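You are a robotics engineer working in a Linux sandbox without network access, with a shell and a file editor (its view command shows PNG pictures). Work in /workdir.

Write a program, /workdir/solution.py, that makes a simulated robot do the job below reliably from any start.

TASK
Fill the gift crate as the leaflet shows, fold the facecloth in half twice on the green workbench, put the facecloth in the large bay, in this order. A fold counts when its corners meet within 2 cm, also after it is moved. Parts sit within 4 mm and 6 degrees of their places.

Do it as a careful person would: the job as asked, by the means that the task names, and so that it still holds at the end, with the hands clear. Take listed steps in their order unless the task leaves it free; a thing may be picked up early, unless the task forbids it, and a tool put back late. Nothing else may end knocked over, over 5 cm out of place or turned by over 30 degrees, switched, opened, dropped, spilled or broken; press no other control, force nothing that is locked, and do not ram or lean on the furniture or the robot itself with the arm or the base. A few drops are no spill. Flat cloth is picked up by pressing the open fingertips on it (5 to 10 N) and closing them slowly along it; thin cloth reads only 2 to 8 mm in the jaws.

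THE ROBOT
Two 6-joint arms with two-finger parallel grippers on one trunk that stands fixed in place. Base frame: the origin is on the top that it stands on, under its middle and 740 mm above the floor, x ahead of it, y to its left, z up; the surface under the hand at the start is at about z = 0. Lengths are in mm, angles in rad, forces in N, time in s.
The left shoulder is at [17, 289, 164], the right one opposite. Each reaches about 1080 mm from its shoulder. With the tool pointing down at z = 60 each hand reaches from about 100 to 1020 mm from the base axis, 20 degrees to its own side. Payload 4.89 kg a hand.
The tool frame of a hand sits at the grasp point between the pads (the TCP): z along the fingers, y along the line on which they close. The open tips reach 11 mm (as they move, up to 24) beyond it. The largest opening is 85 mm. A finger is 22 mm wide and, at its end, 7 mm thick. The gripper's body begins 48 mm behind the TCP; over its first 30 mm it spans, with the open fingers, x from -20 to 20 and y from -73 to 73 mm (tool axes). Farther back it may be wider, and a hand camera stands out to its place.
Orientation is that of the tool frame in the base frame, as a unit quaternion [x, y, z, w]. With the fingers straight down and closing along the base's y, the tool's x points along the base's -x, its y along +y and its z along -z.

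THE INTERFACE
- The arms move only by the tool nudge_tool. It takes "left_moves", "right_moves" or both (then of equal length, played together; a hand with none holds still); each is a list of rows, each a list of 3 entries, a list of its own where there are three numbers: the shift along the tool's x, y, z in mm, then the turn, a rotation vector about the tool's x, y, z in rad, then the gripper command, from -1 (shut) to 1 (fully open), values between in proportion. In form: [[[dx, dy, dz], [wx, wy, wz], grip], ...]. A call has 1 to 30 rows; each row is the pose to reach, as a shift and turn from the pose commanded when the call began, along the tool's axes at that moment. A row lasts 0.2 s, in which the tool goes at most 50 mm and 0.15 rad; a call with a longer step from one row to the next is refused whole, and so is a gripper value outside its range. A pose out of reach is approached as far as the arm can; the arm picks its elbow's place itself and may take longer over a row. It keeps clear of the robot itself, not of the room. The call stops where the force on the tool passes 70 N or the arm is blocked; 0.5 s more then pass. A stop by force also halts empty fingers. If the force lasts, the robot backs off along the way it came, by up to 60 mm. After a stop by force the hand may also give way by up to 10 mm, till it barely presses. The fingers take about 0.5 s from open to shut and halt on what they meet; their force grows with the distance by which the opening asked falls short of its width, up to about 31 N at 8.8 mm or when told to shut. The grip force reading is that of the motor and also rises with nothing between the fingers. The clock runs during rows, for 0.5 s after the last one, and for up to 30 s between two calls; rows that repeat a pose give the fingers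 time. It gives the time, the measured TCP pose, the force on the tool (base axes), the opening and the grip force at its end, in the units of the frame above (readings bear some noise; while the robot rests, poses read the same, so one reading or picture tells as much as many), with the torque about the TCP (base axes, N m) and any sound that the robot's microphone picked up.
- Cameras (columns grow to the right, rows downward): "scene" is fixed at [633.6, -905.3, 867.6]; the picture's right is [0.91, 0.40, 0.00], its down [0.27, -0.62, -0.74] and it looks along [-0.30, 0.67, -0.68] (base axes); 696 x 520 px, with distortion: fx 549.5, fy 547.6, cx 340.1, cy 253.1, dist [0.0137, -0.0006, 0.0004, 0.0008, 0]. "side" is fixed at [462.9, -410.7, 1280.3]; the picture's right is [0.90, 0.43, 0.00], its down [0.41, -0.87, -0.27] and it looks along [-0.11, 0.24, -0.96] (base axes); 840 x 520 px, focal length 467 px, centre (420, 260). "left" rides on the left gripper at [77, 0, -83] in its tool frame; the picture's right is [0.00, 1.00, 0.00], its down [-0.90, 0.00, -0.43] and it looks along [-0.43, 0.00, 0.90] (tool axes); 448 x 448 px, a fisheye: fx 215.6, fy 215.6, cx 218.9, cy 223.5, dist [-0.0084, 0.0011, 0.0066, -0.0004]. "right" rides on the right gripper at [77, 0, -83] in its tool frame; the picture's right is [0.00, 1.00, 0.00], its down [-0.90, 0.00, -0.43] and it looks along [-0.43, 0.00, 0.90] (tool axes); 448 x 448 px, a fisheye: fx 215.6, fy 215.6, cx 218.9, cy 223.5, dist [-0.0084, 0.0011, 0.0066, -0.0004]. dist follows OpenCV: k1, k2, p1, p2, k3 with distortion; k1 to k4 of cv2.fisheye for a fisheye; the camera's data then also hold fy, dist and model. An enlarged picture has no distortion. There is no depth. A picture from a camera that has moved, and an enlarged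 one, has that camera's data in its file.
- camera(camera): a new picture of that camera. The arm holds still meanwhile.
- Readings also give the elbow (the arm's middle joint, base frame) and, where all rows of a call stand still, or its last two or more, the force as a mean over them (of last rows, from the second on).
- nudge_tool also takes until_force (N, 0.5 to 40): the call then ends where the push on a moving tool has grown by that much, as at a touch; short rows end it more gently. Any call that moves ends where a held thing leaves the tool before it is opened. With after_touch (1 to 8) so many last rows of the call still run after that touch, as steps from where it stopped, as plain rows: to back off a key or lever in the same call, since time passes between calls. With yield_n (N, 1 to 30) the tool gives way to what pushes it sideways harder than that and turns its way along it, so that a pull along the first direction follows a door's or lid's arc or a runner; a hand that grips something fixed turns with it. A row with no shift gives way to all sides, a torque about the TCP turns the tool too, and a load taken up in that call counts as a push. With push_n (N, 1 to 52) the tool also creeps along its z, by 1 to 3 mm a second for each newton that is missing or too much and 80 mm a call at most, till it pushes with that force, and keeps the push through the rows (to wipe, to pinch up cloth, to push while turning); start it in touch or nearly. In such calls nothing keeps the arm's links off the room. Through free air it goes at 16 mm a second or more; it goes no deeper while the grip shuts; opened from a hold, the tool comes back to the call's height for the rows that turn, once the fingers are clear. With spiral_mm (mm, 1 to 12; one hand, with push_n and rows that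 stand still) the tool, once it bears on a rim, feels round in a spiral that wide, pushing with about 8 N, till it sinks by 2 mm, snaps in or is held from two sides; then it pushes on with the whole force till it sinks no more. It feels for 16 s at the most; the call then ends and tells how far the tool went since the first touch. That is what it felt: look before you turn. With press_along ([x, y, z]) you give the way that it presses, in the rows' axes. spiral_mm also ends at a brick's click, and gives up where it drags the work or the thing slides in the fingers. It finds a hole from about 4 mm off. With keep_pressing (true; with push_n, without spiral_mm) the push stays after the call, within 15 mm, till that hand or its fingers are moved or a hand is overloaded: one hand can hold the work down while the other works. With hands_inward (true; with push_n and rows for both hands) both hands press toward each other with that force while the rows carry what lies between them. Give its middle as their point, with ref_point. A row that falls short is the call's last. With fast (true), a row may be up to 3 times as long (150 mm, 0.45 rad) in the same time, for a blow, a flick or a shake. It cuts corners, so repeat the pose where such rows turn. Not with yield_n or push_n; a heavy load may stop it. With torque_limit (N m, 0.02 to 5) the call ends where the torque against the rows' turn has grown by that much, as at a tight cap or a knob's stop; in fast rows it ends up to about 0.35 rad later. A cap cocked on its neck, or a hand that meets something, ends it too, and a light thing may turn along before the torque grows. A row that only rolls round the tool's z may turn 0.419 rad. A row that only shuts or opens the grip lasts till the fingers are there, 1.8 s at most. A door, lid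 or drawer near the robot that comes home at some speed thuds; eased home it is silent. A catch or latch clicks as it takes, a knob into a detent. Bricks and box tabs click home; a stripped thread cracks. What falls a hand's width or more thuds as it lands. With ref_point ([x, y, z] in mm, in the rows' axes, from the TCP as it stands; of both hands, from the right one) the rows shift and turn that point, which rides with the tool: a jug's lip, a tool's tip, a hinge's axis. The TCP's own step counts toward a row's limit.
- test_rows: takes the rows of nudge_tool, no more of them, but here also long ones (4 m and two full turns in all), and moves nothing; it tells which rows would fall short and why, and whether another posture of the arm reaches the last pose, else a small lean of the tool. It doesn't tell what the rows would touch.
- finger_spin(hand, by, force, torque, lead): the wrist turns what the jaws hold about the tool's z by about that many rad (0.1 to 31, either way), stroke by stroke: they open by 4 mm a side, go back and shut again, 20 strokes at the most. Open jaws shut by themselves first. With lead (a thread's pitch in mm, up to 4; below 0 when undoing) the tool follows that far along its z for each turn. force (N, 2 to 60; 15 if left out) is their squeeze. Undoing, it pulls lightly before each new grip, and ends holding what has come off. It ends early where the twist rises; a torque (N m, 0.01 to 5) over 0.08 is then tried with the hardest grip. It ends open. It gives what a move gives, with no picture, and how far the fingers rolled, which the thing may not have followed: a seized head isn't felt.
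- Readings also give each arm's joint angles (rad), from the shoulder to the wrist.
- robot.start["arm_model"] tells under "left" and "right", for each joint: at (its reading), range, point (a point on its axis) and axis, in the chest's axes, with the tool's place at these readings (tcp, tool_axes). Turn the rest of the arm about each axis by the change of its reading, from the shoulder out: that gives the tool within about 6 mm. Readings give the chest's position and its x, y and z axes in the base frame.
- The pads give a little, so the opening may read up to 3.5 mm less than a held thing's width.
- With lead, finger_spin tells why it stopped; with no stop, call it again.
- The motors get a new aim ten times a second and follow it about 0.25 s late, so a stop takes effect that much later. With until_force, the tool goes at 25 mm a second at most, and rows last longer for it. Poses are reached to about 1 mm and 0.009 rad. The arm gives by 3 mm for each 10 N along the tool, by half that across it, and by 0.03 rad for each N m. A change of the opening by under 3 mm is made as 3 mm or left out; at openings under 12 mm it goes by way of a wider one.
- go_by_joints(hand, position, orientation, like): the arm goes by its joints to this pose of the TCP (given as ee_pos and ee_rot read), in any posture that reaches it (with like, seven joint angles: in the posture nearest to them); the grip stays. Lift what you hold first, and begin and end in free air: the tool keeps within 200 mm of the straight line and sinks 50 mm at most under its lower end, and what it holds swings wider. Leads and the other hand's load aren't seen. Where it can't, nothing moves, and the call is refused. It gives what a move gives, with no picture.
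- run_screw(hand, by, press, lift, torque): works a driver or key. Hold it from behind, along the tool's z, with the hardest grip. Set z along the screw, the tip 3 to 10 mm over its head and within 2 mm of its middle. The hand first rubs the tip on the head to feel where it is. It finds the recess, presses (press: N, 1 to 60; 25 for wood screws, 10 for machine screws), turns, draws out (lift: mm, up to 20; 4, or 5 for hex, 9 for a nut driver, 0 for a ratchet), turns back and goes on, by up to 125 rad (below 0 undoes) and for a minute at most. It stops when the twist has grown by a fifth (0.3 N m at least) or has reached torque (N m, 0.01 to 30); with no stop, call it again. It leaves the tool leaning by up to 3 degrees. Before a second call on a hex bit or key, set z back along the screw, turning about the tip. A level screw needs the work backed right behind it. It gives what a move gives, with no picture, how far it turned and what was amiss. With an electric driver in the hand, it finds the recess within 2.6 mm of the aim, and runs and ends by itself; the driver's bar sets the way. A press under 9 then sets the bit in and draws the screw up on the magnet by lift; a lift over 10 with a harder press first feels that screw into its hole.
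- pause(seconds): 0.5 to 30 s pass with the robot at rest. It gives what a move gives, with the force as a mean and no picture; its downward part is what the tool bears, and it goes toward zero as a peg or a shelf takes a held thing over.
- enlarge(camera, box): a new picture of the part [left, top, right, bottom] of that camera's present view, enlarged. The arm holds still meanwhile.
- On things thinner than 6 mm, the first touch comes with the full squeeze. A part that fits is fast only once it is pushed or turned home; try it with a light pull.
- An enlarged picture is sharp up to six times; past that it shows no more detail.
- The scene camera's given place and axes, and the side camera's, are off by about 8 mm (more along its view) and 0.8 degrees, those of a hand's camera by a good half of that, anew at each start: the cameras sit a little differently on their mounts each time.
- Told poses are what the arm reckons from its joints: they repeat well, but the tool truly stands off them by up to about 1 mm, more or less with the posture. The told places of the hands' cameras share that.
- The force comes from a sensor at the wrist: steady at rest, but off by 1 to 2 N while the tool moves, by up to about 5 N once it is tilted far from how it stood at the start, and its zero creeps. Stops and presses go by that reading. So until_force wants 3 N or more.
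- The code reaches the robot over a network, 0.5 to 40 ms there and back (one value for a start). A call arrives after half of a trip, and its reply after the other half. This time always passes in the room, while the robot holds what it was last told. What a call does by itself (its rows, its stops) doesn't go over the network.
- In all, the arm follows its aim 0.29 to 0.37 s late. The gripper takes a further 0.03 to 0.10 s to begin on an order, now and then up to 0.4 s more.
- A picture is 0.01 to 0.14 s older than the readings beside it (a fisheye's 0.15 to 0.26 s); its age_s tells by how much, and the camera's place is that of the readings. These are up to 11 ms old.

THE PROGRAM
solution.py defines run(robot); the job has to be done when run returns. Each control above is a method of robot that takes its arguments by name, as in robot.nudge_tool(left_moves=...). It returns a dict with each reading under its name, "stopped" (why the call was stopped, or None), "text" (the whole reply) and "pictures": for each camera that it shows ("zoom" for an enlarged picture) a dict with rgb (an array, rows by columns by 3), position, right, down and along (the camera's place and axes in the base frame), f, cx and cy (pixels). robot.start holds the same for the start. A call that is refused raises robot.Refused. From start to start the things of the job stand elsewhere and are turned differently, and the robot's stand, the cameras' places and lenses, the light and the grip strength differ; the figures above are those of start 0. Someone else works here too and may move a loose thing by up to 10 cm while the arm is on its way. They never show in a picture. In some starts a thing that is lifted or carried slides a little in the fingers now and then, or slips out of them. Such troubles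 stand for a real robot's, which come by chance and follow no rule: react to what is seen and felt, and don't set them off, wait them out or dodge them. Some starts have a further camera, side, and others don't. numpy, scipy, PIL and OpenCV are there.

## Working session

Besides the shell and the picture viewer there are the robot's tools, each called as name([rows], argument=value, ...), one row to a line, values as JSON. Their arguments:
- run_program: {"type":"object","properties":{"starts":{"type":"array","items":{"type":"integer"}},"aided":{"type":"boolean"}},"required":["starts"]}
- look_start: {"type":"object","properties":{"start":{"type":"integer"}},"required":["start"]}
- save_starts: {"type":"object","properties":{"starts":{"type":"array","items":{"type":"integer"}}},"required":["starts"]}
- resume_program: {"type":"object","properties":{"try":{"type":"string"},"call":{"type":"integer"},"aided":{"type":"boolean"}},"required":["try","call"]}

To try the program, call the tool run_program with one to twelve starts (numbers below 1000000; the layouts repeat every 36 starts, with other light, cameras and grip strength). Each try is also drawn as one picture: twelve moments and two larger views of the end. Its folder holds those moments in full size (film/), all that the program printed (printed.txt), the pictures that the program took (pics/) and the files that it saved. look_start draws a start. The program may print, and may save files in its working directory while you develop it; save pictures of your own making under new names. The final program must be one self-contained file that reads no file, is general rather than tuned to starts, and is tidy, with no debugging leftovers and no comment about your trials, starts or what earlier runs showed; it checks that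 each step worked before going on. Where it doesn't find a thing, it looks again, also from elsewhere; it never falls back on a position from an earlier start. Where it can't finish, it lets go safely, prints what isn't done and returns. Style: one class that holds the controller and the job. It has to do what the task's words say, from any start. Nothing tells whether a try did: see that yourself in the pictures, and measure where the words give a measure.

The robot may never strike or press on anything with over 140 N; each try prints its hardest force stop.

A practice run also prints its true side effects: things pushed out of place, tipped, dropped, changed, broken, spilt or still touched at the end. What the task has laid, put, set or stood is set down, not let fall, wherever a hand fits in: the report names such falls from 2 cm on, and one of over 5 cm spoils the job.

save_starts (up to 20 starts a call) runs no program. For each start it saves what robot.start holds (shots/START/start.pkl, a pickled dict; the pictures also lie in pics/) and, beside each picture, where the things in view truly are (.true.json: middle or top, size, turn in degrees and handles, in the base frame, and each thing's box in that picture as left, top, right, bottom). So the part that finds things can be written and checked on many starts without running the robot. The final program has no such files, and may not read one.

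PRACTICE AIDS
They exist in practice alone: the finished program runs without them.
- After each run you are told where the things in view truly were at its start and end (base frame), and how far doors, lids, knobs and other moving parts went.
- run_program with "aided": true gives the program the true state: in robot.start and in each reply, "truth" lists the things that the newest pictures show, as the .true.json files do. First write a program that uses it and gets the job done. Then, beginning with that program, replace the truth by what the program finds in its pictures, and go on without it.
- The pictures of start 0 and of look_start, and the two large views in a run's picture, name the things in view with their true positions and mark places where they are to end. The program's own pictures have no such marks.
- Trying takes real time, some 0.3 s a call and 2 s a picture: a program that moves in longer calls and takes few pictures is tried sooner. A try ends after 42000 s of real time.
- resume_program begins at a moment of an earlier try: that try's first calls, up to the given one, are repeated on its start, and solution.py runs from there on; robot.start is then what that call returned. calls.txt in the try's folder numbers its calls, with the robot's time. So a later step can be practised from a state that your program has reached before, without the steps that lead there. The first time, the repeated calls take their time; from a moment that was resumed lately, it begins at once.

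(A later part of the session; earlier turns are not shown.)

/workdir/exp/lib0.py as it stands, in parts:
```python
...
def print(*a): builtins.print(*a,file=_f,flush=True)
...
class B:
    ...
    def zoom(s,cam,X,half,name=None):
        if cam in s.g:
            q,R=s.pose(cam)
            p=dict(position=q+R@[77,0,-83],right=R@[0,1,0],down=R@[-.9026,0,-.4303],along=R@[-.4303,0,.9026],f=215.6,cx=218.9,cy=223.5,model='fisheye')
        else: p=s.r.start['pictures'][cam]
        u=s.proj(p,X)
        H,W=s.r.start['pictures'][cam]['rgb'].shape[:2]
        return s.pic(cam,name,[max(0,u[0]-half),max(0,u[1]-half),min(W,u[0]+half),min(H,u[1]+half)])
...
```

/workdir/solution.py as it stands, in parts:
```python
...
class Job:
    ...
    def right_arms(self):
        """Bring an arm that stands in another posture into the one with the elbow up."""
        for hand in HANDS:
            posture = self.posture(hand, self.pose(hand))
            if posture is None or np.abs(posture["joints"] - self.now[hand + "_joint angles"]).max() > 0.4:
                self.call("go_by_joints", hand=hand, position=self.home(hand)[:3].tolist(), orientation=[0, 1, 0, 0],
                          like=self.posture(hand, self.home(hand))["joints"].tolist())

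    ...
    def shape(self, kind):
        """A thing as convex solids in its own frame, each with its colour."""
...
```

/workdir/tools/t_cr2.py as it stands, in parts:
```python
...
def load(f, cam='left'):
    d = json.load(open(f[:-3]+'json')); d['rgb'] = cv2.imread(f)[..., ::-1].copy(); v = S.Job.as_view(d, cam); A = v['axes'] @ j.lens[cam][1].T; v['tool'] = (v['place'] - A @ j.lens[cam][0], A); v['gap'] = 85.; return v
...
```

run_program(starts=[167,136,138,140,142,144,146,148,150,152,154])

```text
start 167: the program ran to its end; ended at 1031 s after 610 calls; force stops 0; side effects: none; picture: runs/068_start167/film.png
truly, at the start (base frame, mm): pine gift crate middle [490.0, 40.0, 20.0], turned 90.0 degrees; long divider middle [662.0, -228.0, 18.0], turned 82.0 degrees; short divider middle [599.0, -190.0, 26.0], turned 90.0 degrees; short divider middle [533.0, -190.0, 26.0], turned 90.0 degrees; short divider middle [467.0, -190.0, 26.0], turned 90.0 degrees; short divider middle [401.0, -190.0, 26.0], turned 90.0 degrees; pink serum bottle middle [480.0, -280.0, 50.0], turned -142.0 degrees; teal toner flask middle [578.0, -321.0, 56.0], turned -42.0 degrees; orange sun lotion bottle middle [340.0, -242.0, 43.0], turned 106.0 degrees; purple night cream jar middle [517.0, -407.0, 28.0], turned -27.0 degrees; blue cleanser bottle middle [550.0, -260.0, 47.0], turned 180.0 degrees; facecloth middle [470.0, 445.0, 24.0], its own corners [[417.0, 398.0, 3.0], [514.0, 417.0, 3.0], [558.0, 570.0, 3.0], [409.0, 404.0, 3.0]], 29% lying open; green workbench top [300.0, 130.0, 0.0], turned 90.0 degrees; large bay top [517.0, 40.0, 5.0], turned 90.0 degrees; board of gift parts middle [500.0, -230.0, 8.0], turned 90.0 degrees; gift set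 leaflet middle [185.0, -14.0, 133.0], turned 94.0 degrees
truly, at the end (base frame, mm): pine gift crate middle [489.0, 40.0, 20.0], turned 90.0 degrees; long divider middle [418.0, 40.0, 23.0], turned 90.0 degrees; short divider middle [392.0, 115.0, 23.0], turned 0.0 degrees; short divider middle [392.0, 16.0, 23.0], turned 0.0 degrees; short divider middle [392.0, -34.0, 23.0], turned 180.0 degrees; short divider middle [393.0, 65.0, 23.0], turned 0.0 degrees; pink serum bottle middle [392.0, -60.0, 47.0], turned -52.0 degrees; teal toner flask middle [393.0, -10.0, 53.0], turned 67.0 degrees; orange sun lotion bottle middle [394.0, 40.0, 48.0], turned -163.0 degrees; purple night cream jar middle [392.0, 91.0, 33.0], turned 85.0 degrees; blue cleanser bottle middle [394.0, 140.0, 44.0], turned -96.0 degrees; facecloth middle [515.0, 52.0, 19.0], its own corners [[448.0, 121.0, 20.0], [450.0, 126.0, 15.0], [447.0, 131.0, 8.0], [454.0, 117.0, 33.0]], 25% lying open; green workbench top [300.0, 130.0, 0.0], turned 90.0 degrees; large bay top [516.0, 40.0, 5.0], turned 90.0 degrees; board of gift parts middle [500.0, -230.0, 8.0], turned 90.0 degrees
The job is done.

start 136: the program ran to its end; ended at 1141 s after 668 calls; force stops 0; side effects: none; picture: runs/068_start136/film.png
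truly, at the start (base frame, mm): pine gift crate middle [540.0, -10.0, 20.0], turned 90.0 degrees; long divider middle [550.0, -183.0, 26.0], turned 180.0 degrees; short divider middle [649.0, -240.0, 26.0], turned 90.0 degrees; short divider middle [583.0, -240.0, 26.0], turned 90.0 degrees; short divider middle [517.0, -240.0, 26.0], turned 90.0 degrees; short divider middle [451.0, -240.0, 26.0], turned 90.0 degrees; pink serum bottle middle [724.0, -373.0, 42.0], turned -32.0 degrees; teal toner flask middle [667.0, -456.0, 48.0], turned -155.0 degrees; orange sun lotion bottle middle [485.0, -459.0, 43.0], turned 179.0 degrees; purple night cream jar middle [722.0, -284.0, 28.0], turned 94.0 degrees; blue cleanser bottle middle [600.0, -310.0, 47.0], turned 180.0 degrees; facecloth middle [447.0, 304.0, 25.0], its own corners [[413.0, 245.0, 3.0], [498.0, 300.0, 3.0], [477.0, 459.0, 3.0], [398.0, 242.0, 3.0]], 29% lying open; green workbench top [350.0, 80.0, 0.0], turned 90.0 degrees; large bay top [567.0, -10.0, 5.0], turned 90.0 degrees; board of gift parts middle [550.0, -280.0, 8.0], turned 90.0 degrees; gift set leaflet middle [232.0, -50.0, 133.0], turned 81.0 degrees
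truly, at the end (base frame, mm): pine gift crate middle [537.0, -11.0, 20.0], turned 90.0 degrees; long divider middle [466.0, -12.0, 23.0], turned -90.0 degrees; short divider middle [440.0, 63.0, 23.0], turned 0.0 degrees; short divider middle [441.0, 13.0, 23.0], turned 1.0 degrees; short divider middle [441.0, -37.0, 23.0], turned 0.0 degrees; short divider middle [441.0, -87.0, 23.0], turned 0.0 degrees; pink serum bottle middle [442.0, -112.0, 47.0], turned 56.0 degrees; teal toner flask middle [441.0, -62.0, 53.0], turned -34.0 degrees; orange sun lotion bottle middle [440.0, -12.0, 48.0], turned 169.0 degrees; purple night cream jar middle [441.0, 37.0, 33.0], turned -171.0 degrees; blue cleanser bottle middle [441.0, 88.0, 44.0], turned -107.0 degrees; facecloth middle [563.0, -4.0, 18.0], its own corners [[491.0, 52.0, 26.0], [490.0, 64.0, 8.0], [488.0, 66.0, 14.0], [489.0, 66.0, 19.0]], 26% lying open; green workbench top [350.0, 80.0, 0.0], turned 90.0 degrees; large bay top [564.0, -11.0, 5.0], turned 90.0 degrees; board of gift parts middle [550.0, -280.0, 8.0], turned 90.0 degrees
Trying again: the right arm was stopped: stopped in row 17 (right hand): the held thing left the tool; the commanded pose is now the measured one
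The job is done.

start 138: the program ran to its end; ended at 892 s after 560 calls; force stops 0; side effects: none; picture: runs/068_start138/film.png
truly, at the start (base frame, mm): pine gift crate middle [490.0, -110.0, 20.0], turned 90.0 degrees; long divider middle [500.0, -283.0, 26.0], turned 180.0 degrees; short divider middle [599.0, -340.0, 26.0], turned 90.0 degrees; short divider middle [533.0, -340.0, 26.0], turned 90.0 degrees; short divider middle [467.0, -340.0, 26.0], turned 90.0 degrees; short divider middle [401.0, -340.0, 26.0], turned 90.0 degrees; pink serum bottle middle [312.0, -406.0, 42.0], turned 0.0 degrees; teal toner flask middle [688.0, -261.0, 48.0], turned 151.0 degrees; orange sun lotion bottle middle [553.0, -559.0, 20.0], turned 4.0 degrees; purple night cream jar middle [427.0, -558.0, 28.0], turned -54.0 degrees; blue cleanser bottle middle [550.0, -410.0, 47.0], turned -180.0 degrees; facecloth middle [449.0, 218.0, 24.0], its own corners [[412.0, 163.0, 3.0], [500.0, 203.0, 3.0], [498.0, 369.0, 3.0], [384.0, 162.0, 3.0]], 30% lying open; green workbench top [300.0, -20.0, 0.0], turned 90.0 degrees; large bay top [517.0, -110.0, 5.0], turned 90.0 degrees; gift set leaflet middle [194.0, -136.0, 133.0], turned 87.0 degrees; board of gift parts middle [500.0, -380.0, 8.0], turned 90.0 degrees
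truly, at the end (base frame, mm): pine gift crate middle [490.0, -110.0, 20.0], turned 90.0 degrees; long divider middle [418.0, -110.0, 23.0], turned -90.0 degrees; short divider middle [393.0, -35.0, 23.0], turned 180.0 degrees; short divider middle [393.0, -85.0, 23.0], turned 180.0 degrees; short divider middle [393.0, -136.0, 23.0], turned 180.0 degrees; short divider middle [393.0, -185.0, 23.0], turned 180.0 degrees; pink serum bottle middle [393.0, -210.0, 47.0], turned 122.0 degrees; teal toner flask middle [393.0, -160.0, 53.0], turned -119.0 degrees; orange sun lotion bottle middle [393.0, -110.0, 48.0], turned 95.0 degrees; purple night cream jar middle [393.0, -61.0, 33.0], turned 80.0 degrees; blue cleanser bottle middle [394.0, -11.0, 44.0], turned -77.0 degrees; facecloth middle [516.0, -109.0, 19.0], its own corners [[443.0, -35.0, 17.0], [454.0, -38.0, 14.0], [454.0, -40.0, 8.0], [447.0, -36.0, 33.0]], 26% lying open; green workbench top [300.0, -20.0, 0.0], turned 90.0 degrees; large bay top [517.0, -110.0, 5.0], turned 90.0 degrees; board of gift parts middle [499.0, -380.0, 8.0], turned 90.0 degrees
The job is done.

start 140: the program ran to its end; ended at 1486 s after 796 calls; force stops 0; side effects: none; picture: runs/068_start140/film.png
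truly, at the start (base frame, mm): pine gift crate middle [565.0, 8.0, 20.0], turned 95.0 degrees; long divider middle [550.0, -183.0, 26.0], turned 180.0 degrees; short divider middle [649.0, -240.0, 26.0], turned 90.0 degrees; short divider middle [583.0, -240.0, 26.0], turned 90.0 degrees; short divider middle [517.0, -240.0, 26.0], turned 90.0 degrees; short divider middle [451.0, -240.0, 26.0], turned 90.0 degrees; pink serum bottle middle [499.0, -464.0, 19.0], turned 179.0 degrees; teal toner flask middle [676.0, -434.0, 48.0], turned -166.0 degrees; orange sun lotion bottle middle [340.0, -335.0, 43.0], turned 168.0 degrees; purple night cream jar middle [739.0, -304.0, 20.0], turned 93.0 degrees; blue cleanser bottle middle [600.0, -310.0, 47.0], turned 180.0 degrees; facecloth middle [448.0, 390.0, 24.0], its own corners [[407.0, 331.0, 4.0], [502.0, 377.0, 3.0], [505.0, 529.0, 3.0], [351.0, 337.0, 4.0]], 31% lying open; green workbench top [350.0, 80.0, 0.0], turned 90.0 degrees; large bay top [592.0, 10.0, 5.0], turned 95.0 degrees; board of gift parts middle [550.0, -280.0, 8.0], turned 90.0 degrees; gift set leaflet middle [247.0, -65.0, 133.0], turned 79.0 degrees
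truly, at the end (base frame, mm): pine gift crate middle [565.0, 8.0, 20.0], turned 95.0 degrees; long divider middle [493.0, 2.0, 23.0], turned -85.0 degrees; short divider middle [462.0, 75.0, 23.0], turned 5.0 degrees; short divider middle [466.0, 25.0, 23.0], turned 5.0 degrees; short divider middle [471.0, -25.0, 23.0], turned 5.0 degrees; short divider middle [474.0, -74.0, 23.0], turned 5.0 degrees; pink serum bottle middle [476.0, -99.0, 47.0], turned -107.0 degrees; teal toner flask middle [473.0, -49.0, 53.0], turned -63.0 degrees; orange sun lotion bottle middle [467.0, 0.0, 48.0], turned -40.0 degrees; purple night cream jar middle [464.0, 50.0, 33.0], turned -7.0 degrees; blue cleanser bottle middle [461.0, 100.0, 44.0], turned -78.0 degrees; facecloth middle [589.0, 15.0, 17.0], its own corners [[516.0, 66.0, 25.0], [512.0, 81.0, 8.0], [511.0, 81.0, 14.0], [514.0, 82.0, 20.0]], 26% lying open; green workbench top [350.0, 80.0, 0.0], turned 90.0 degrees; large bay top [591.0, 11.0, 5.0], turned 95.0 degrees; board of gift parts middle [551.0, -280.0, 8.0], turned 90.0 degrees
Trying again: the right arm was stopped: stopped in row 11 (right hand): the held thing left the tool; the commanded pose is now the measured one
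The job is done.

start 142: the program ran to its end; ended at 1008 s after 596 calls; force stops 0; side effects: none; picture: runs/068_start142/film.png
truly, at the start (base frame, mm): pine gift crate middle [550.0, -16.0, 20.0], turned 87.0 degrees; long divider middle [382.0, -323.0, 24.0], turned -170.0 degrees; short divider middle [649.0, -240.0, 26.0], turned 90.0 degrees; short divider middle [583.0, -240.0, 26.0], turned 90.0 degrees; short divider middle [517.0, -240.0, 26.0], turned 90.0 degrees; short divider middle [451.0, -240.0, 26.0], turned 90.0 degrees; pink serum bottle middle [721.0, -322.0, 42.0], turned -143.0 degrees; teal toner flask middle [517.0, -472.0, 48.0], turned 5.0 degrees; orange sun lotion bottle middle [613.0, -467.0, 43.0], turned 119.0 degrees; purple night cream jar middle [332.0, -408.0, 28.0], turned 102.0 degrees; blue cleanser bottle middle [600.0, -310.0, 47.0], turned 180.0 degrees; facecloth middle [533.0, 369.0, 25.0], its own corners [[518.0, 298.0, 3.0], [581.0, 379.0, 3.0], [532.0, 520.0, 3.0], [511.0, 301.0, 3.0]], 29% lying open; green workbench top [350.0, 80.0, 0.0], turned 90.0 degrees; large bay top [577.0, -17.0, 5.0], turned 87.0 degrees; board of gift parts middle [550.0, -280.0, 8.0], turned 90.0 degrees; gift set leaflet middle [247.0, -46.0, 133.0], turned 91.0 degrees
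truly, at the end (base frame, mm): pine gift crate middle [549.0, -15.0, 20.0], turned 88.0 degrees; long divider middle [478.0, -12.0, 23.0], turned -92.0 degrees; short divider middle [453.0, 14.0, 23.0], turned -2.0 degrees; short divider middle [456.0, 64.0, 23.0], turned 177.0 degrees; short divider middle [451.0, -36.0, 23.0], turned -3.0 degrees; short divider middle [450.0, -86.0, 23.0], turned -2.0 degrees; pink serum bottle middle [449.0, -111.0, 47.0], turned -49.0 degrees; teal toner flask middle [449.0, -60.0, 53.0], turned 118.0 degrees; orange sun lotion bottle middle [452.0, -10.0, 48.0], turned -72.0 degrees; purple night cream jar middle [455.0, 39.0, 33.0], turned -150.0 degrees; blue cleanser bottle middle [456.0, 89.0, 44.0], turned -88.0 degrees; facecloth middle [574.0, -11.0, 18.0], its own corners [[505.0, 65.0, 19.0], [506.0, 63.0, 14.0], [505.0, 61.0, 8.0], [510.0, 58.0, 28.0]], 25% lying open; green workbench top [350.0, 80.0, 0.0], turned 90.0 degrees; large bay top [576.0, -16.0, 5.0], turned 88.0 degrees
Trying again: the right arm was stopped: stopped in row 15 (right hand): the held thing left the tool; the commanded pose is now the measured one
Trying again: the hands cannot take the facecloth where it lies
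The job is done.

start 144: the program ran to its end; ended at 885 s after 559 calls; force stops 0; side effects: none; picture: runs/068_start144/film.png
truly, at the start (base frame, mm): pine gift crate middle [515.0, -50.0, 20.0], turned 90.0 degrees; long divider middle [558.0, -242.0, 26.0], turned -179.0 degrees; short divider middle [599.0, -290.0, 26.0], turned 90.0 degrees; short divider middle [533.0, -290.0, 26.0], turned 90.0 degrees; short divider middle [467.0, -290.0, 26.0], turned 90.0 degrees; short divider middle [401.0, -290.0, 26.0], turned 90.0 degrees; pink serum bottle middle [607.0, -397.0, 50.0], turned -24.0 degrees; teal toner flask middle [308.0, -471.0, 48.0], turned 42.0 degrees; orange sun lotion bottle middle [299.0, -379.0, 43.0], turned -149.0 degrees; purple night cream jar middle [397.0, -500.0, 21.0], turned -3.0 degrees; blue cleanser bottle middle [550.0, -360.0, 47.0], turned 180.0 degrees; facecloth middle [432.0, 234.0, 25.0], its own corners [[378.0, 186.0, 3.0], [482.0, 209.0, 3.0], [506.0, 363.0, 3.0], [335.0, 197.0, 4.0]], 29% lying open; green workbench top [300.0, 30.0, 0.0], turned 90.0 degrees; large bay top [542.0, -50.0, 5.0], turned 90.0 degrees; board of gift parts middle [500.0, -330.0, 8.0], turned 90.0 degrees; gift set leaflet middle [212.0, -105.0, 133.0], turned 80.0 degrees
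truly, at the end (base frame, mm): pine gift crate middle [515.0, -50.0, 20.0], turned 90.0 degrees; long divider middle [444.0, -49.0, 23.0], turned -90.0 degrees; short divider middle [418.0, -25.0, 23.0], turned 180.0 degrees; short divider middle [419.0, 26.0, 23.0], turned 180.0 degrees; short divider middle [419.0, -74.0, 23.0], turned 180.0 degrees; short divider middle [418.0, -125.0, 23.0], turned 179.0 degrees; pink serum bottle middle [418.0, -149.0, 47.0], turned 74.0 degrees; teal toner flask middle [417.0, -99.0, 53.0], turned -178.0 degrees; orange sun lotion bottle middle [418.0, -50.0, 48.0], turned -42.0 degrees; purple night cream jar middle [419.0, 1.0, 33.0], turned -74.0 degrees; blue cleanser bottle middle [419.0, 50.0, 44.0], turned -74.0 degrees; facecloth middle [541.0, -42.0, 18.0], its own corners [[473.0, 34.0, 17.0], [475.0, 33.0, 12.0], [471.0, 25.0, 8.0], [479.0, 30.0, 32.0]], 26% lying open; green workbench top [300.0, 30.0, 0.0], turned 90.0 degrees; large bay top [542.0, -50.0, 5.0], turned 90.0 degrees; gift set leaflet middle [215.0, -106.0, 133.0], turned 81.0 degrees; board of gift parts middle [500.0, -330.0, 8.0], turned 90.0 degrees
The job is done.

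start 146: the program ran to its end; ended at 1208 s after 722 calls; force stops 0; side effects: none; picture: runs/068_start146/film.png
truly, at the start (base frame, mm): pine gift crate middle [516.0, -31.0, 20.0], turned 78.0 degrees; long divider middle [500.0, -233.0, 26.0], turned 180.0 degrees; short divider middle [599.0, -290.0, 26.0], turned 90.0 degrees; short divider middle [533.0, -290.0, 26.0], turned 90.0 degrees; short divider middle [467.0, -290.0, 26.0], turned 90.0 degrees; short divider middle [401.0, -290.0, 26.0], turned 90.0 degrees; pink serum bottle middle [299.0, -336.0, 19.0], turned 94.0 degrees; teal toner flask middle [572.0, -514.0, 48.0], turned 75.0 degrees; orange sun lotion bottle middle [667.0, -449.0, 43.0], turned 83.0 degrees; purple night cream jar middle [572.0, -428.0, 36.0], turned -107.0 degrees; blue cleanser bottle middle [550.0, -360.0, 47.0], turned -180.0 degrees; facecloth middle [513.0, 338.0, 25.0], its own corners [[485.0, 275.0, 6.0], [567.0, 337.0, 3.0], [532.0, 495.0, 3.0], [461.0, 271.0, 3.0]], 29% lying open; green workbench top [300.0, 30.0, 0.0], turned 90.0 degrees; large bay top [542.0, -37.0, 5.0], turned 78.0 degrees; board of gift parts middle [500.0, -330.0, 8.0], turned 90.0 degrees; gift set leaflet middle [189.0, -76.0, 133.0], turned 82.0 degrees
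truly, at the end (base frame, mm): pine gift crate middle [522.0, -26.0, 20.0], turned 79.0 degrees; long divider middle [452.0, -13.0, 23.0], turned -101.0 degrees; short divider middle [431.0, 17.0, 23.0], turned -11.0 degrees; short divider middle [422.0, -33.0, 23.0], turned 169.0 degrees; short divider middle [413.0, -82.0, 23.0], turned 170.0 degrees; short divider middle [441.0, 66.0, 23.0], turned 170.0 degrees; pink serum bottle middle [408.0, -106.0, 47.0], turned -84.0 degrees; teal toner flask middle [418.0, -56.0, 53.0], turned -180.0 degrees; orange sun lotion bottle middle [427.0, -9.0, 48.0], turned 168.0 degrees; purple night cream jar middle [436.0, 40.0, 33.0], turned 23.0 degrees; blue cleanser bottle middle [444.0, 90.0, 44.0], turned -99.0 degrees; facecloth middle [552.0, -21.0, 18.0], its own corners [[492.0, 58.0, 19.0], [494.0, 55.0, 14.0], [492.0, 62.0, 8.0], [495.0, 54.0, 32.0]], 25% lying open; green workbench top [300.0, 30.0, 0.0], turned 90.0 degrees; large bay top [548.0, -31.0, 5.0], turned 79.0 degrees; gift set leaflet middle [194.0, -77.0, 133.0], turned 83.0 degrees; board of gift parts middle [500.0, -330.0, 8.0], turned 90.0 degrees
Trying again: the short divider slipped out of the fingers
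Trying again: the right arm was stopped: stopped in row 11 (right hand): the held thing left the tool; the commanded pose is now the measured one
The job is done.

start 148: the program ran to its end; ended at 1043 s after 600 calls; force stops 0; side effects: none; picture: runs/068_start148/film.png
truly, at the start (base frame, mm): pine gift crate middle [554.0, 58.0, 20.0], turned 89.0 degrees; long divider middle [550.0, -133.0, 26.0], turned 180.0 degrees; short divider middle [649.0, -190.0, 26.0], turned 90.0 degrees; short divider middle [583.0, -190.0, 26.0], turned 90.0 degrees; short divider middle [517.0, -190.0, 26.0], turned 90.0 degrees; short divider middle [451.0, -190.0, 26.0], turned 90.0 degrees; pink serum bottle middle [519.0, -402.0, 42.0], turned 133.0 degrees; teal toner flask middle [665.0, -301.0, 56.0], turned 161.0 degrees; orange sun lotion bottle middle [649.0, -413.0, 43.0], turned -71.0 degrees; purple night cream jar middle [316.0, -283.0, 28.0], turned 38.0 degrees; blue cleanser bottle middle [600.0, -260.0, 47.0], turned 180.0 degrees; facecloth middle [524.0, 447.0, 25.0], its own corners [[507.0, 374.0, 3.0], [570.0, 452.0, 3.0], [510.0, 599.0, 3.0], [492.0, 371.0, 3.0]], 29% lying open; green workbench top [350.0, 130.0, 0.0], turned 90.0 degrees; large bay top [581.0, 57.0, 5.0], turned 89.0 degrees; board of gift parts middle [550.0, -230.0, 8.0], turned 90.0 degrees; gift set leaflet middle [235.0, 39.0, 133.0], turned 82.0 degrees
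truly, at the end (base frame, mm): pine gift crate middle [552.0, 58.0, 20.0], turned 88.0 degrees; long divider middle [481.0, 60.0, 23.0], turned -92.0 degrees; short divider middle [456.0, 86.0, 23.0], turned 178.0 degrees; short divider middle [457.0, 135.0, 23.0], turned -1.0 degrees; short divider middle [455.0, 36.0, 23.0], turned -1.0 degrees; short divider middle [454.0, -14.0, 23.0], turned -1.0 degrees; pink serum bottle middle [453.0, -40.0, 47.0], turned -112.0 degrees; teal toner flask middle [454.0, 11.0, 53.0], turned -108.0 degrees; orange sun lotion bottle middle [455.0, 61.0, 48.0], turned 41.0 degrees; purple night cream jar middle [457.0, 110.0, 33.0], turned 131.0 degrees; blue cleanser bottle middle [459.0, 160.0, 44.0], turned -91.0 degrees; facecloth middle [581.0, 69.0, 19.0], its own corners [[513.0, 144.0, 19.0], [516.0, 142.0, 13.0], [513.0, 140.0, 8.0], [517.0, 139.0, 33.0]], 24% lying open; green workbench top [350.0, 130.0, 0.0], turned 90.0 degrees; large bay top [579.0, 57.0, 5.0], turned 88.0 degrees
The job is done.

start 150: the program ran to its end; ended at 902 s after 567 calls; force stops 0; side effects: none; picture: runs/068_start150/film.png
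truly, at the start (base frame, mm): pine gift crate middle [504.0, -104.0, 20.0], turned 86.0 degrees; long divider middle [500.0, -283.0, 26.0], turned 180.0 degrees; short divider middle [599.0, -340.0, 26.0], turned 90.0 degrees; short divider middle [533.0, -340.0, 26.0], turned 90.0 degrees; short divider middle [467.0, -340.0, 26.0], turned 90.0 degrees; short divider middle [401.0, -340.0, 26.0], turned 90.0 degrees; pink serum bottle middle [668.0, -370.0, 42.0], turned 120.0 degrees; teal toner flask middle [323.0, -400.0, 48.0], turned 125.0 degrees; orange sun lotion bottle middle [521.0, -542.0, 43.0], turned 10.0 degrees; purple night cream jar middle [624.0, -565.0, 28.0], turned 119.0 degrees; blue cleanser bottle middle [550.0, -410.0, 47.0], turned -180.0 degrees; facecloth middle [479.0, 242.0, 26.0], its own corners [[452.0, 177.0, 3.0], [529.0, 251.0, 3.0], [489.0, 392.0, 3.0], [441.0, 177.0, 3.0]], 27% lying open; green workbench top [300.0, -20.0, 0.0], turned 90.0 degrees; large bay top [531.0, -105.0, 5.0], turned 86.0 degrees; gift set leaflet middle [191.0, -129.0, 133.0], turned 87.0 degrees; board of gift parts middle [500.0, -380.0, 8.0], turned 90.0 degrees
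truly, at the end (base frame, mm): pine gift crate middle [502.0, -103.0, 20.0], turned 86.0 degrees; long divider middle [431.0, -98.0, 23.0], turned -94.0 degrees; short divider middle [412.0, -22.0, 23.0], turned 175.0 degrees; short divider middle [408.0, -71.0, 23.0], turned 175.0 degrees; short divider middle [405.0, -121.0, 23.0], turned 176.0 degrees; short divider middle [400.0, -171.0, 23.0], turned 176.0 degrees; pink serum bottle middle [399.0, -196.0, 47.0], turned -154.0 degrees; teal toner flask middle [402.0, -146.0, 53.0], turned -127.0 degrees; orange sun lotion bottle middle [406.0, -95.0, 48.0], turned 137.0 degrees; purple night cream jar middle [409.0, -46.0, 33.0], turned -132.0 degrees; blue cleanser bottle middle [413.0, 3.0, 44.0], turned -69.0 degrees; facecloth middle [533.0, -93.0, 19.0], its own corners [[483.0, -9.0, 19.0], [482.0, -13.0, 14.0], [477.0, -3.0, 8.0], [485.0, -20.0, 32.0]], 25% lying open; green workbench top [300.0, -20.0, 0.0], turned 90.0 degrees; large bay top [529.0, -105.0, 5.0], turned 86.0 degrees; gift set leaflet middle [196.0, -132.0, 133.0], turned 88.0 degrees
The job is done.

start 152: the program ran to its end; ended at 861 s after 542 calls; force stops 0; side effects: none; picture: runs/068_start152/film.png
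truly, at the start (base frame, mm): pine gift crate middle [563.0, -36.0, 20.0], turned 83.0 degrees; long divider middle [550.0, -233.0, 26.0], turned 180.0 degrees; short divider middle [649.0, -290.0, 26.0], turned 90.0 degrees; short divider middle [583.0, -290.0, 26.0], turned 90.0 degrees; short divider middle [517.0, -290.0, 26.0], turned 90.0 degrees; short divider middle [451.0, -290.0, 26.0], turned 90.0 degrees; pink serum bottle middle [583.0, -492.0, 42.0], turned -23.0 degrees; teal toner flask middle [331.0, -471.0, 48.0], turned 88.0 degrees; orange sun lotion bottle middle [681.0, -504.0, 43.0], turned -155.0 degrees; purple night cream jar middle [718.0, -374.0, 28.0], turned -167.0 degrees; blue cleanser bottle middle [600.0, -360.0, 47.0], turned 180.0 degrees; facecloth middle [465.0, 332.0, 26.0], its own corners [[434.0, 270.0, 3.0], [517.0, 333.0, 3.0], [495.0, 487.0, 3.0], [417.0, 268.0, 3.0]], 30% lying open; green workbench top [350.0, 30.0, 0.0], turned 90.0 degrees; large bay top [590.0, -40.0, 5.0], turned 83.0 degrees; board of gift parts middle [550.0, -330.0, 8.0], turned 90.0 degrees; gift set leaflet middle [212.0, -115.0, 133.0], turned 86.0 degrees
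truly, at the end (base frame, mm): pine gift crate middle [563.0, -37.0, 20.0], turned 83.0 degrees; long divider middle [492.0, -28.0, 23.0], turned -97.0 degrees; short divider middle [469.0, -1.0, 23.0], turned -7.0 degrees; short divider middle [476.0, 50.0, 23.0], turned 174.0 degrees; short divider middle [464.0, -50.0, 23.0], turned 173.0 degrees; short divider middle [459.0, -100.0, 23.0], turned 173.0 degrees; pink serum bottle middle [456.0, -124.0, 47.0], turned 77.0 degrees; teal toner flask middle [462.0, -75.0, 53.0], turned -154.0 degrees; orange sun lotion bottle middle [468.0, -26.0, 48.0], turned -52.0 degrees; purple night cream jar middle [473.0, 25.0, 33.0], turned -69.0 degrees; blue cleanser bottle middle [479.0, 74.0, 44.0], turned -79.0 degrees; facecloth middle [588.0, -30.0, 18.0], its own corners [[519.0, 41.0, 19.0], [530.0, 49.0, 16.0], [524.0, 47.0, 8.0], [524.0, 42.0, 32.0]], 26% lying open; green workbench top [350.0, 30.0, 0.0], turned 90.0 degrees; large bay top [590.0, -40.0, 5.0], turned 83.0 degrees; board of gift parts middle [551.0, -330.0, 8.0], turned 90.0 degrees
The job is done.

start 154: the program ran to its end; ended at 1782 s after 929 calls; force stops 0; side effects: none; picture: runs/068_start154/film.png
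truly, at the start (base frame, mm): pine gift crate middle [568.0, -4.0, 20.0], turned 92.0 degrees; long divider middle [550.0, -183.0, 26.0], turned 180.0 degrees; short divider middle [649.0, -240.0, 26.0], turned 90.0 degrees; short divider middle [583.0, -240.0, 26.0], turned 90.0 degrees; short divider middle [517.0, -240.0, 26.0], turned 90.0 degrees; short divider middle [451.0, -240.0, 26.0], turned 90.0 degrees; pink serum bottle middle [309.0, -291.0, 42.0], turned -103.0 degrees; teal toner flask middle [353.0, -440.0, 48.0], turned -94.0 degrees; orange sun lotion bottle middle [530.0, -466.0, 20.0], turned 177.0 degrees; purple night cream jar middle [456.0, -443.0, 21.0], turned -1.0 degrees; blue cleanser bottle middle [600.0, -310.0, 47.0], turned 180.0 degrees; facecloth middle [581.0, 328.0, 23.0], its own corners [[520.0, 277.0, 3.0], [619.0, 304.0, 3.0], [641.0, 460.0, 3.0], [464.0, 312.0, 3.0]], 31% lying open; green workbench top [350.0, 80.0, 0.0], turned 90.0 degrees; large bay top [595.0, -3.0, 5.0], turned 92.0 degrees; board of gift parts middle [550.0, -280.0, 8.0], turned 90.0 degrees
truly, at the end (base frame, mm): pine gift crate middle [567.0, -3.0, 20.0], turned 92.0 degrees; long divider middle [496.0, -6.0, 23.0], turned -88.0 degrees; short divider middle [474.0, -81.0, 23.0], turned 2.0 degrees; short divider middle [471.0, -31.0, 23.0], turned 2.0 degrees; short divider middle [470.0, 19.0, 23.0], turned 2.0 degrees; short divider middle [468.0, 68.0, 23.0], turned -178.0 degrees; pink serum bottle middle [475.0, -107.0, 47.0], turned -10.0 degrees; teal toner flask middle [472.0, -57.0, 53.0], turned 29.0 degrees; orange sun lotion bottle middle [470.0, -6.0, 48.0], turned 139.0 degrees; purple night cream jar middle [470.0,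 43.0, 33.0], turned -75.0 degrees; blue cleanser bottle middle [468.0, 93.0, 44.0], turned -78.0 degrees; facecloth middle [595.0, -2.0, 18.0], its own corners [[518.0, 55.0, 29.0], [518.0, 70.0, 19.0], [521.0, 64.0, 13.0], [523.0, 60.0, 8.0]], 27% lying open; green workbench top [350.0, 80.0, 0.0], turned 90.0 degrees; large bay top [594.0, -2.0, 5.0], turned 92.0 degrees; board of gift parts middle [549.0, -280.0, 8.0], turned 90.0 degrees
Trying again: the right arm was stopped: stopped in row 4 (right hand): the held thing left the tool; the commanded pose is now the measured one
Trying again: the other hand cannot get at the part as it was held
Trying again: the fingers do not hold the facecloth
The job is done.
```

```bash
cd /workdir; cmp solution.py runs/068_start154/solution.py && echo "solution.py is the tested one"; cat > tools/final_check.py <<'EOF'
import numpy as np, cv2, glob, re, json
from scipy.spatial.distance import pdist
# crate(x,y,turn), long(x,y,turn), shorts(x,y,turn), bottles(x,y), cloth corners
D = {
167: ((489,40,90),(418,40,90),[(392,115,0),(392,16,0),(392,-34,180),(393,65,0)],[(392,-60),(393,-10),(394,40),(392,91),(394,140)],[[448,121,20],[450,126,15],[447,131,8],[454,117,33]]),
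136: ((537,-11,90),(466,-12,-90),[(440,63,0),(441,13,1),(441,-37,0),(441,-87,0)],[(442,-112),(441,-62),(440,-12),(441,37),(441,88)],[[491,52,26],[490,64,8],[488,66,14],[489,66,19]]),
138: ((490,-110,90),(418,-110,-90),[(393,-35,180),(393,-85,180),(393,-136,180),(393,-185,180)],[(393,-210),(393,-160),(393,-110),(393,-61),(394,-11)],[[443,-35,17],[454,-38,14],[454,-40,8],[447,-36,33]]),
140: ((565,8,95),(493,2,-85),[(462,75,5),(466,25,5),(471,-25,5),(474,-74,5)],[(476,-99),(473,-49),(467,0),(464,50),(461,100)],[[516,66,25],[512,81,8],[511,81,14],[514,82,20]]),
142: ((549,-15,88),(478,-12,-92),[(453,14,-2),(456,64,177),(451,-36,-3),(450,-86,-2)],[(449,-111),(449,-60),(452,-10),(455,39),(456,89)],[[505,65,19],[506,63,14],[505,61,8],[510,58,28]]),
144: ((515,-50,90),(444,-49,-90),[(418,-25,180),(419,26,180),(419,-74,180),(418,-125,179)],[(418,-149),(417,-99),(418,-50),(419,1),(419,50)],[[473,34,17],[475,33,12],[471,25,8],[479,30,32]]),
146: ((522,-26,79),(452,-13,-101),[(431,17,-11),(422,-33,169),(413,-82,170),(441,66,170)],[(408,-106),(418,-56),(427,-9),(436,40),(444,90)],[[492,58,19],[494,55,14],[492,62,8],[495,54,32]]),
148: ((552,58,88),(481,60,-92),[(456,86,178),(457,135,-1),(455,36,-1),(454,-14,-1)],[(453,-40),(454,11),(455,61),(457,110),(459,160)],[[513,144,19],[516,142,13],[513,140,8],[517,139,33]]),
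150: ((502,-103,86),(431,-98,-94),[(412,-22,175),(408,-71,175),(405,-121,176),(400,-171,176)],[(399,-196),(402,-146),(406,-95),(409,-46),(413,3)],[[483,-9,19],[482,-13,14],[477,-3,8],[485,-20,32]]),
152: ((563,-37,83),(492,-28,-97),[(469,-1,-7),(476,50,174),(464,-50,173),(459,-100,173)],[(456,-124),(462,-75),(468,-26),(473,25),(479,74)],[[519,41,19],[530,49,16],[524,47,8],[524,42,32]]),
154: ((567,-3,92),(496,-6,-88),[(474,-81,2),(471,-31,2),(470,19,2),(468,68,-178)],[(475,-107),(472,-57),(470,-6),(470,43),(468,93)],[[518,55,29],[518,70,19],[521,64,13],[523,60,8]]),
}
ims=[]
for n,(c,l,sh,b,K) in D.items():
    a=np.radians(c[2]-90); R=np.array([[np.cos(a),-np.sin(a)],[np.sin(a),np.cos(a)]]); loc=lambda p:(np.array(p,float)[...,:2]-c[:2])@R
    s=loc(sh); s=s[s[:,1].argsort()]
    e=np.r_[[np.linalg.norm(loc(l)-[-72,0])],np.linalg.norm(s-[[-97,y] for y in(-75,-25,25,75)],axis=1),np.linalg.norm(loc(b)-[[-97,y] for y in(-100,-50,0,50,100)],axis=1)]
    w=lambda d:abs((d+90)%180-90); t=max([w(l[2]-c[2])]+[w(x[2]-c[2]+90) for x in sh]); K=np.array(K,float)
    print(n,'parts %.1f mm %d deg | corners plan %.1f  3D all %.1f  height %d'%(e.max(),t,pdist(K[:,:2]).max(),pdist(K).max(),np.ptp(K[:,2])))
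    fs=sorted(glob.glob('/workdir/runs/068_start%d/pics/*zoom.png'%n),key=lambda f:int(re.findall(r'/(\d+)_',f)[-1]))
    f=[f for f in fs if abs(json.load(open(f[:-3]+'json'))['position'][2]-500)<3][-1]
    im=cv2.imread(f); k=360/max(im.shape[:2]); im=cv2.resize(im,None,fx=k,fy=k,interpolation=cv2.INTER_AREA); o=np.zeros((360,360,3),np.uint8); o[:im.shape[0],:im.shape[1]]=im; cv2.putText(o,str(n),(4,18),0,.6,(0,255,255),2); ims.append(o)
ims.append(np.zeros((360,360,3),np.uint8)); cv2.imwrite('/workdir/view/final.png',np.vstack([np.hstack(ims[i:i+4]) for i in range(0,12,4)]))
EOF
python3 tools/final_check.py
```

```text
solution.py is the tested one
167 parts 2.0 mm 0 deg | corners plan 15.7  3D all 29.5  height 25
136 parts 2.2 mm 1 deg | corners plan 14.3  3D all 21.7  height 18
138 parts 1.4 mm 0 deg | corners plan 12.1  3D all 26.3  height 25
140 parts 1.6 mm 0 deg | corners plan 16.1  3D all 23.0  height 17
142 parts 2.1 mm 1 deg | corners plan 8.6  3D all 20.8  height 20
144 parts 1.4 mm 1 deg | corners plan 9.4  3D all 25.8  height 24
146 parts 2.0 mm 1 deg | corners plan 8.5  3D all 25.5  height 24
148 parts 2.0 mm 1 deg | corners plan 6.4  3D all 25.3  height 25
150 parts 1.6 mm 1 deg | corners plan 18.8  3D all 30.5  height 24
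152 parts 1.5 mm 1 deg | corners plan 13.6  3D all 24.5  height 24
154 parts 1.8 mm 0 deg | corners plan 15.0  3D all 22.2  height 21
```

View /workdir/view/final.png

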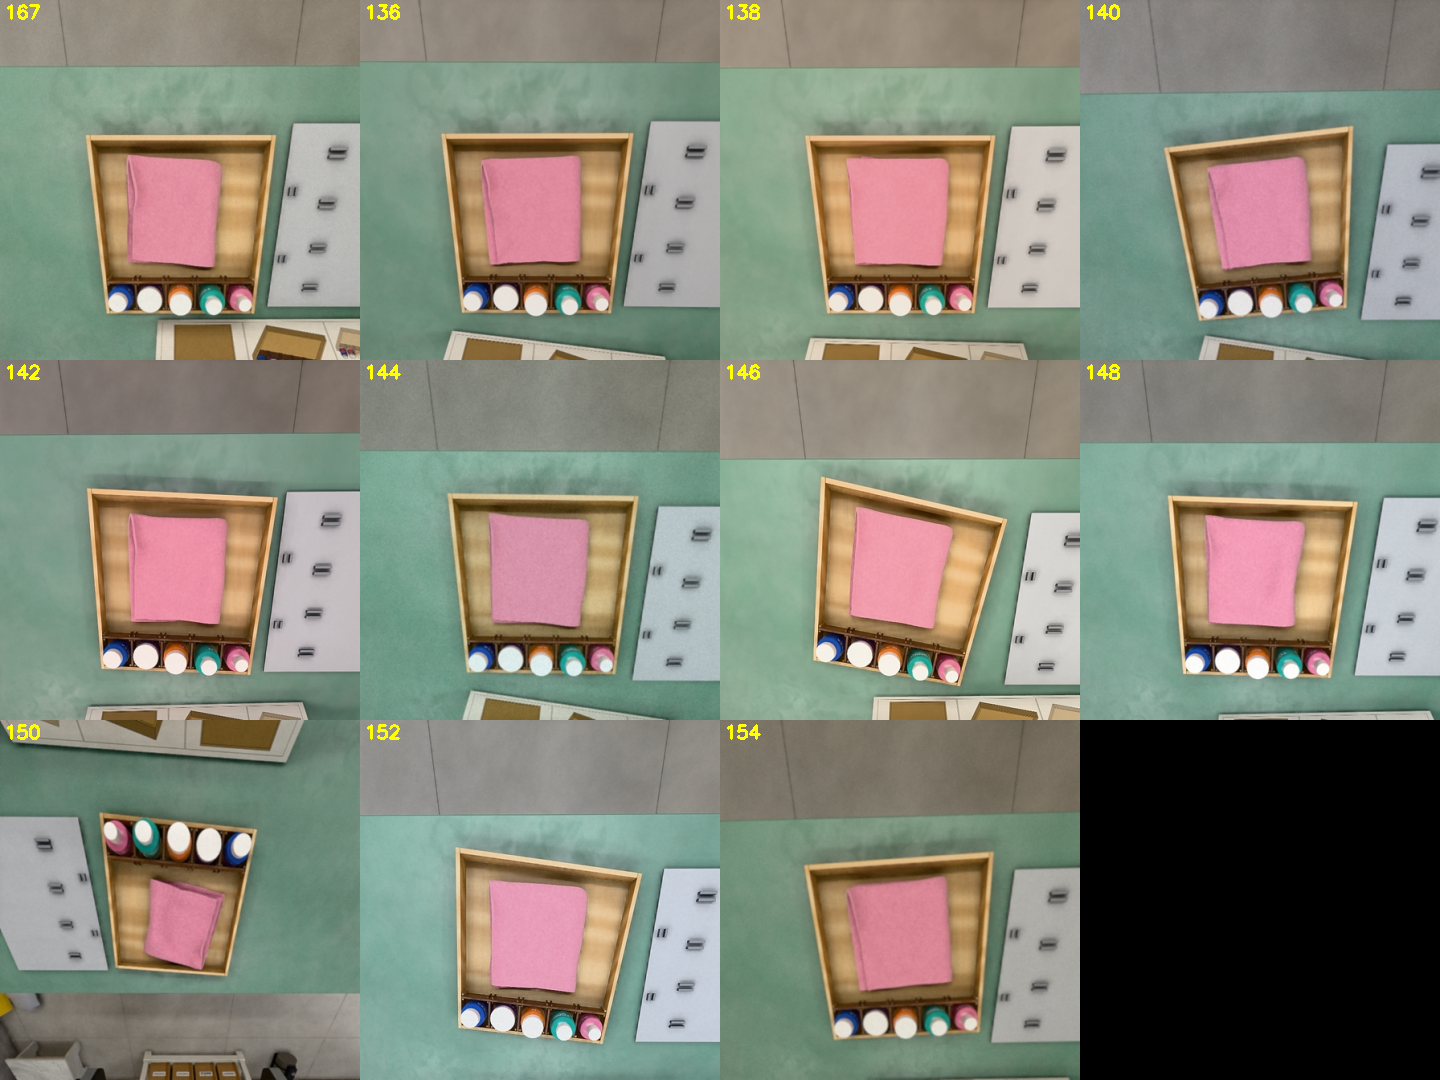

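```bash
cd /workdir; for f in $(grep -l "CLOTH pressing" runs/*/log.txt); do echo $f; grep "CLOTH\|pressed" $f | cut -c1-170; done
```

```text
runs/062_start100/log.txt
CLOTH first v1 call 3 t 893.6 [[491,70,14],[497,57,13],[495,56,8],[494,61,31]] 0.26 40.0
CLOTH a v4 call 13 t 908.8 [[491,70,14],[497,57,13],[495,56,8],[494,61,31]] 0.26 40.0
17 921.2 pressed left [501.7, 52.9, 40.5, 0.0, 0.0, -0.0] [-0.6, -0.2, 3.2] 0.0 29.4
CLOTH pressing v5 call 19 t 922.2 [[492,70,10],[497,57,9],[496,56,6],[494,61,14]] 0.26 39.0
CLOTH b v8 call 30 t 938.5 [[492,70,14],[498,57,13],[495,56,8],[494,62,30]] 0.26 40.0
34 950.9 pressed left [516.1, 39.4, 42.7, -0.0, -0.0, 0.0] [-0.8, -0.2, 2.8] 0.0 30.6
CLOTH pressing v9 call 36 t 951.9 [[492,70,15],[498,57,11],[496,56,7],[496,59,28]] 0.26 40.0
CLOTH c v12 call 47 t 968.1 [[492,70,14],[498,57,13],[496,56,8],[494,62,30]] 0.26 40.0
```

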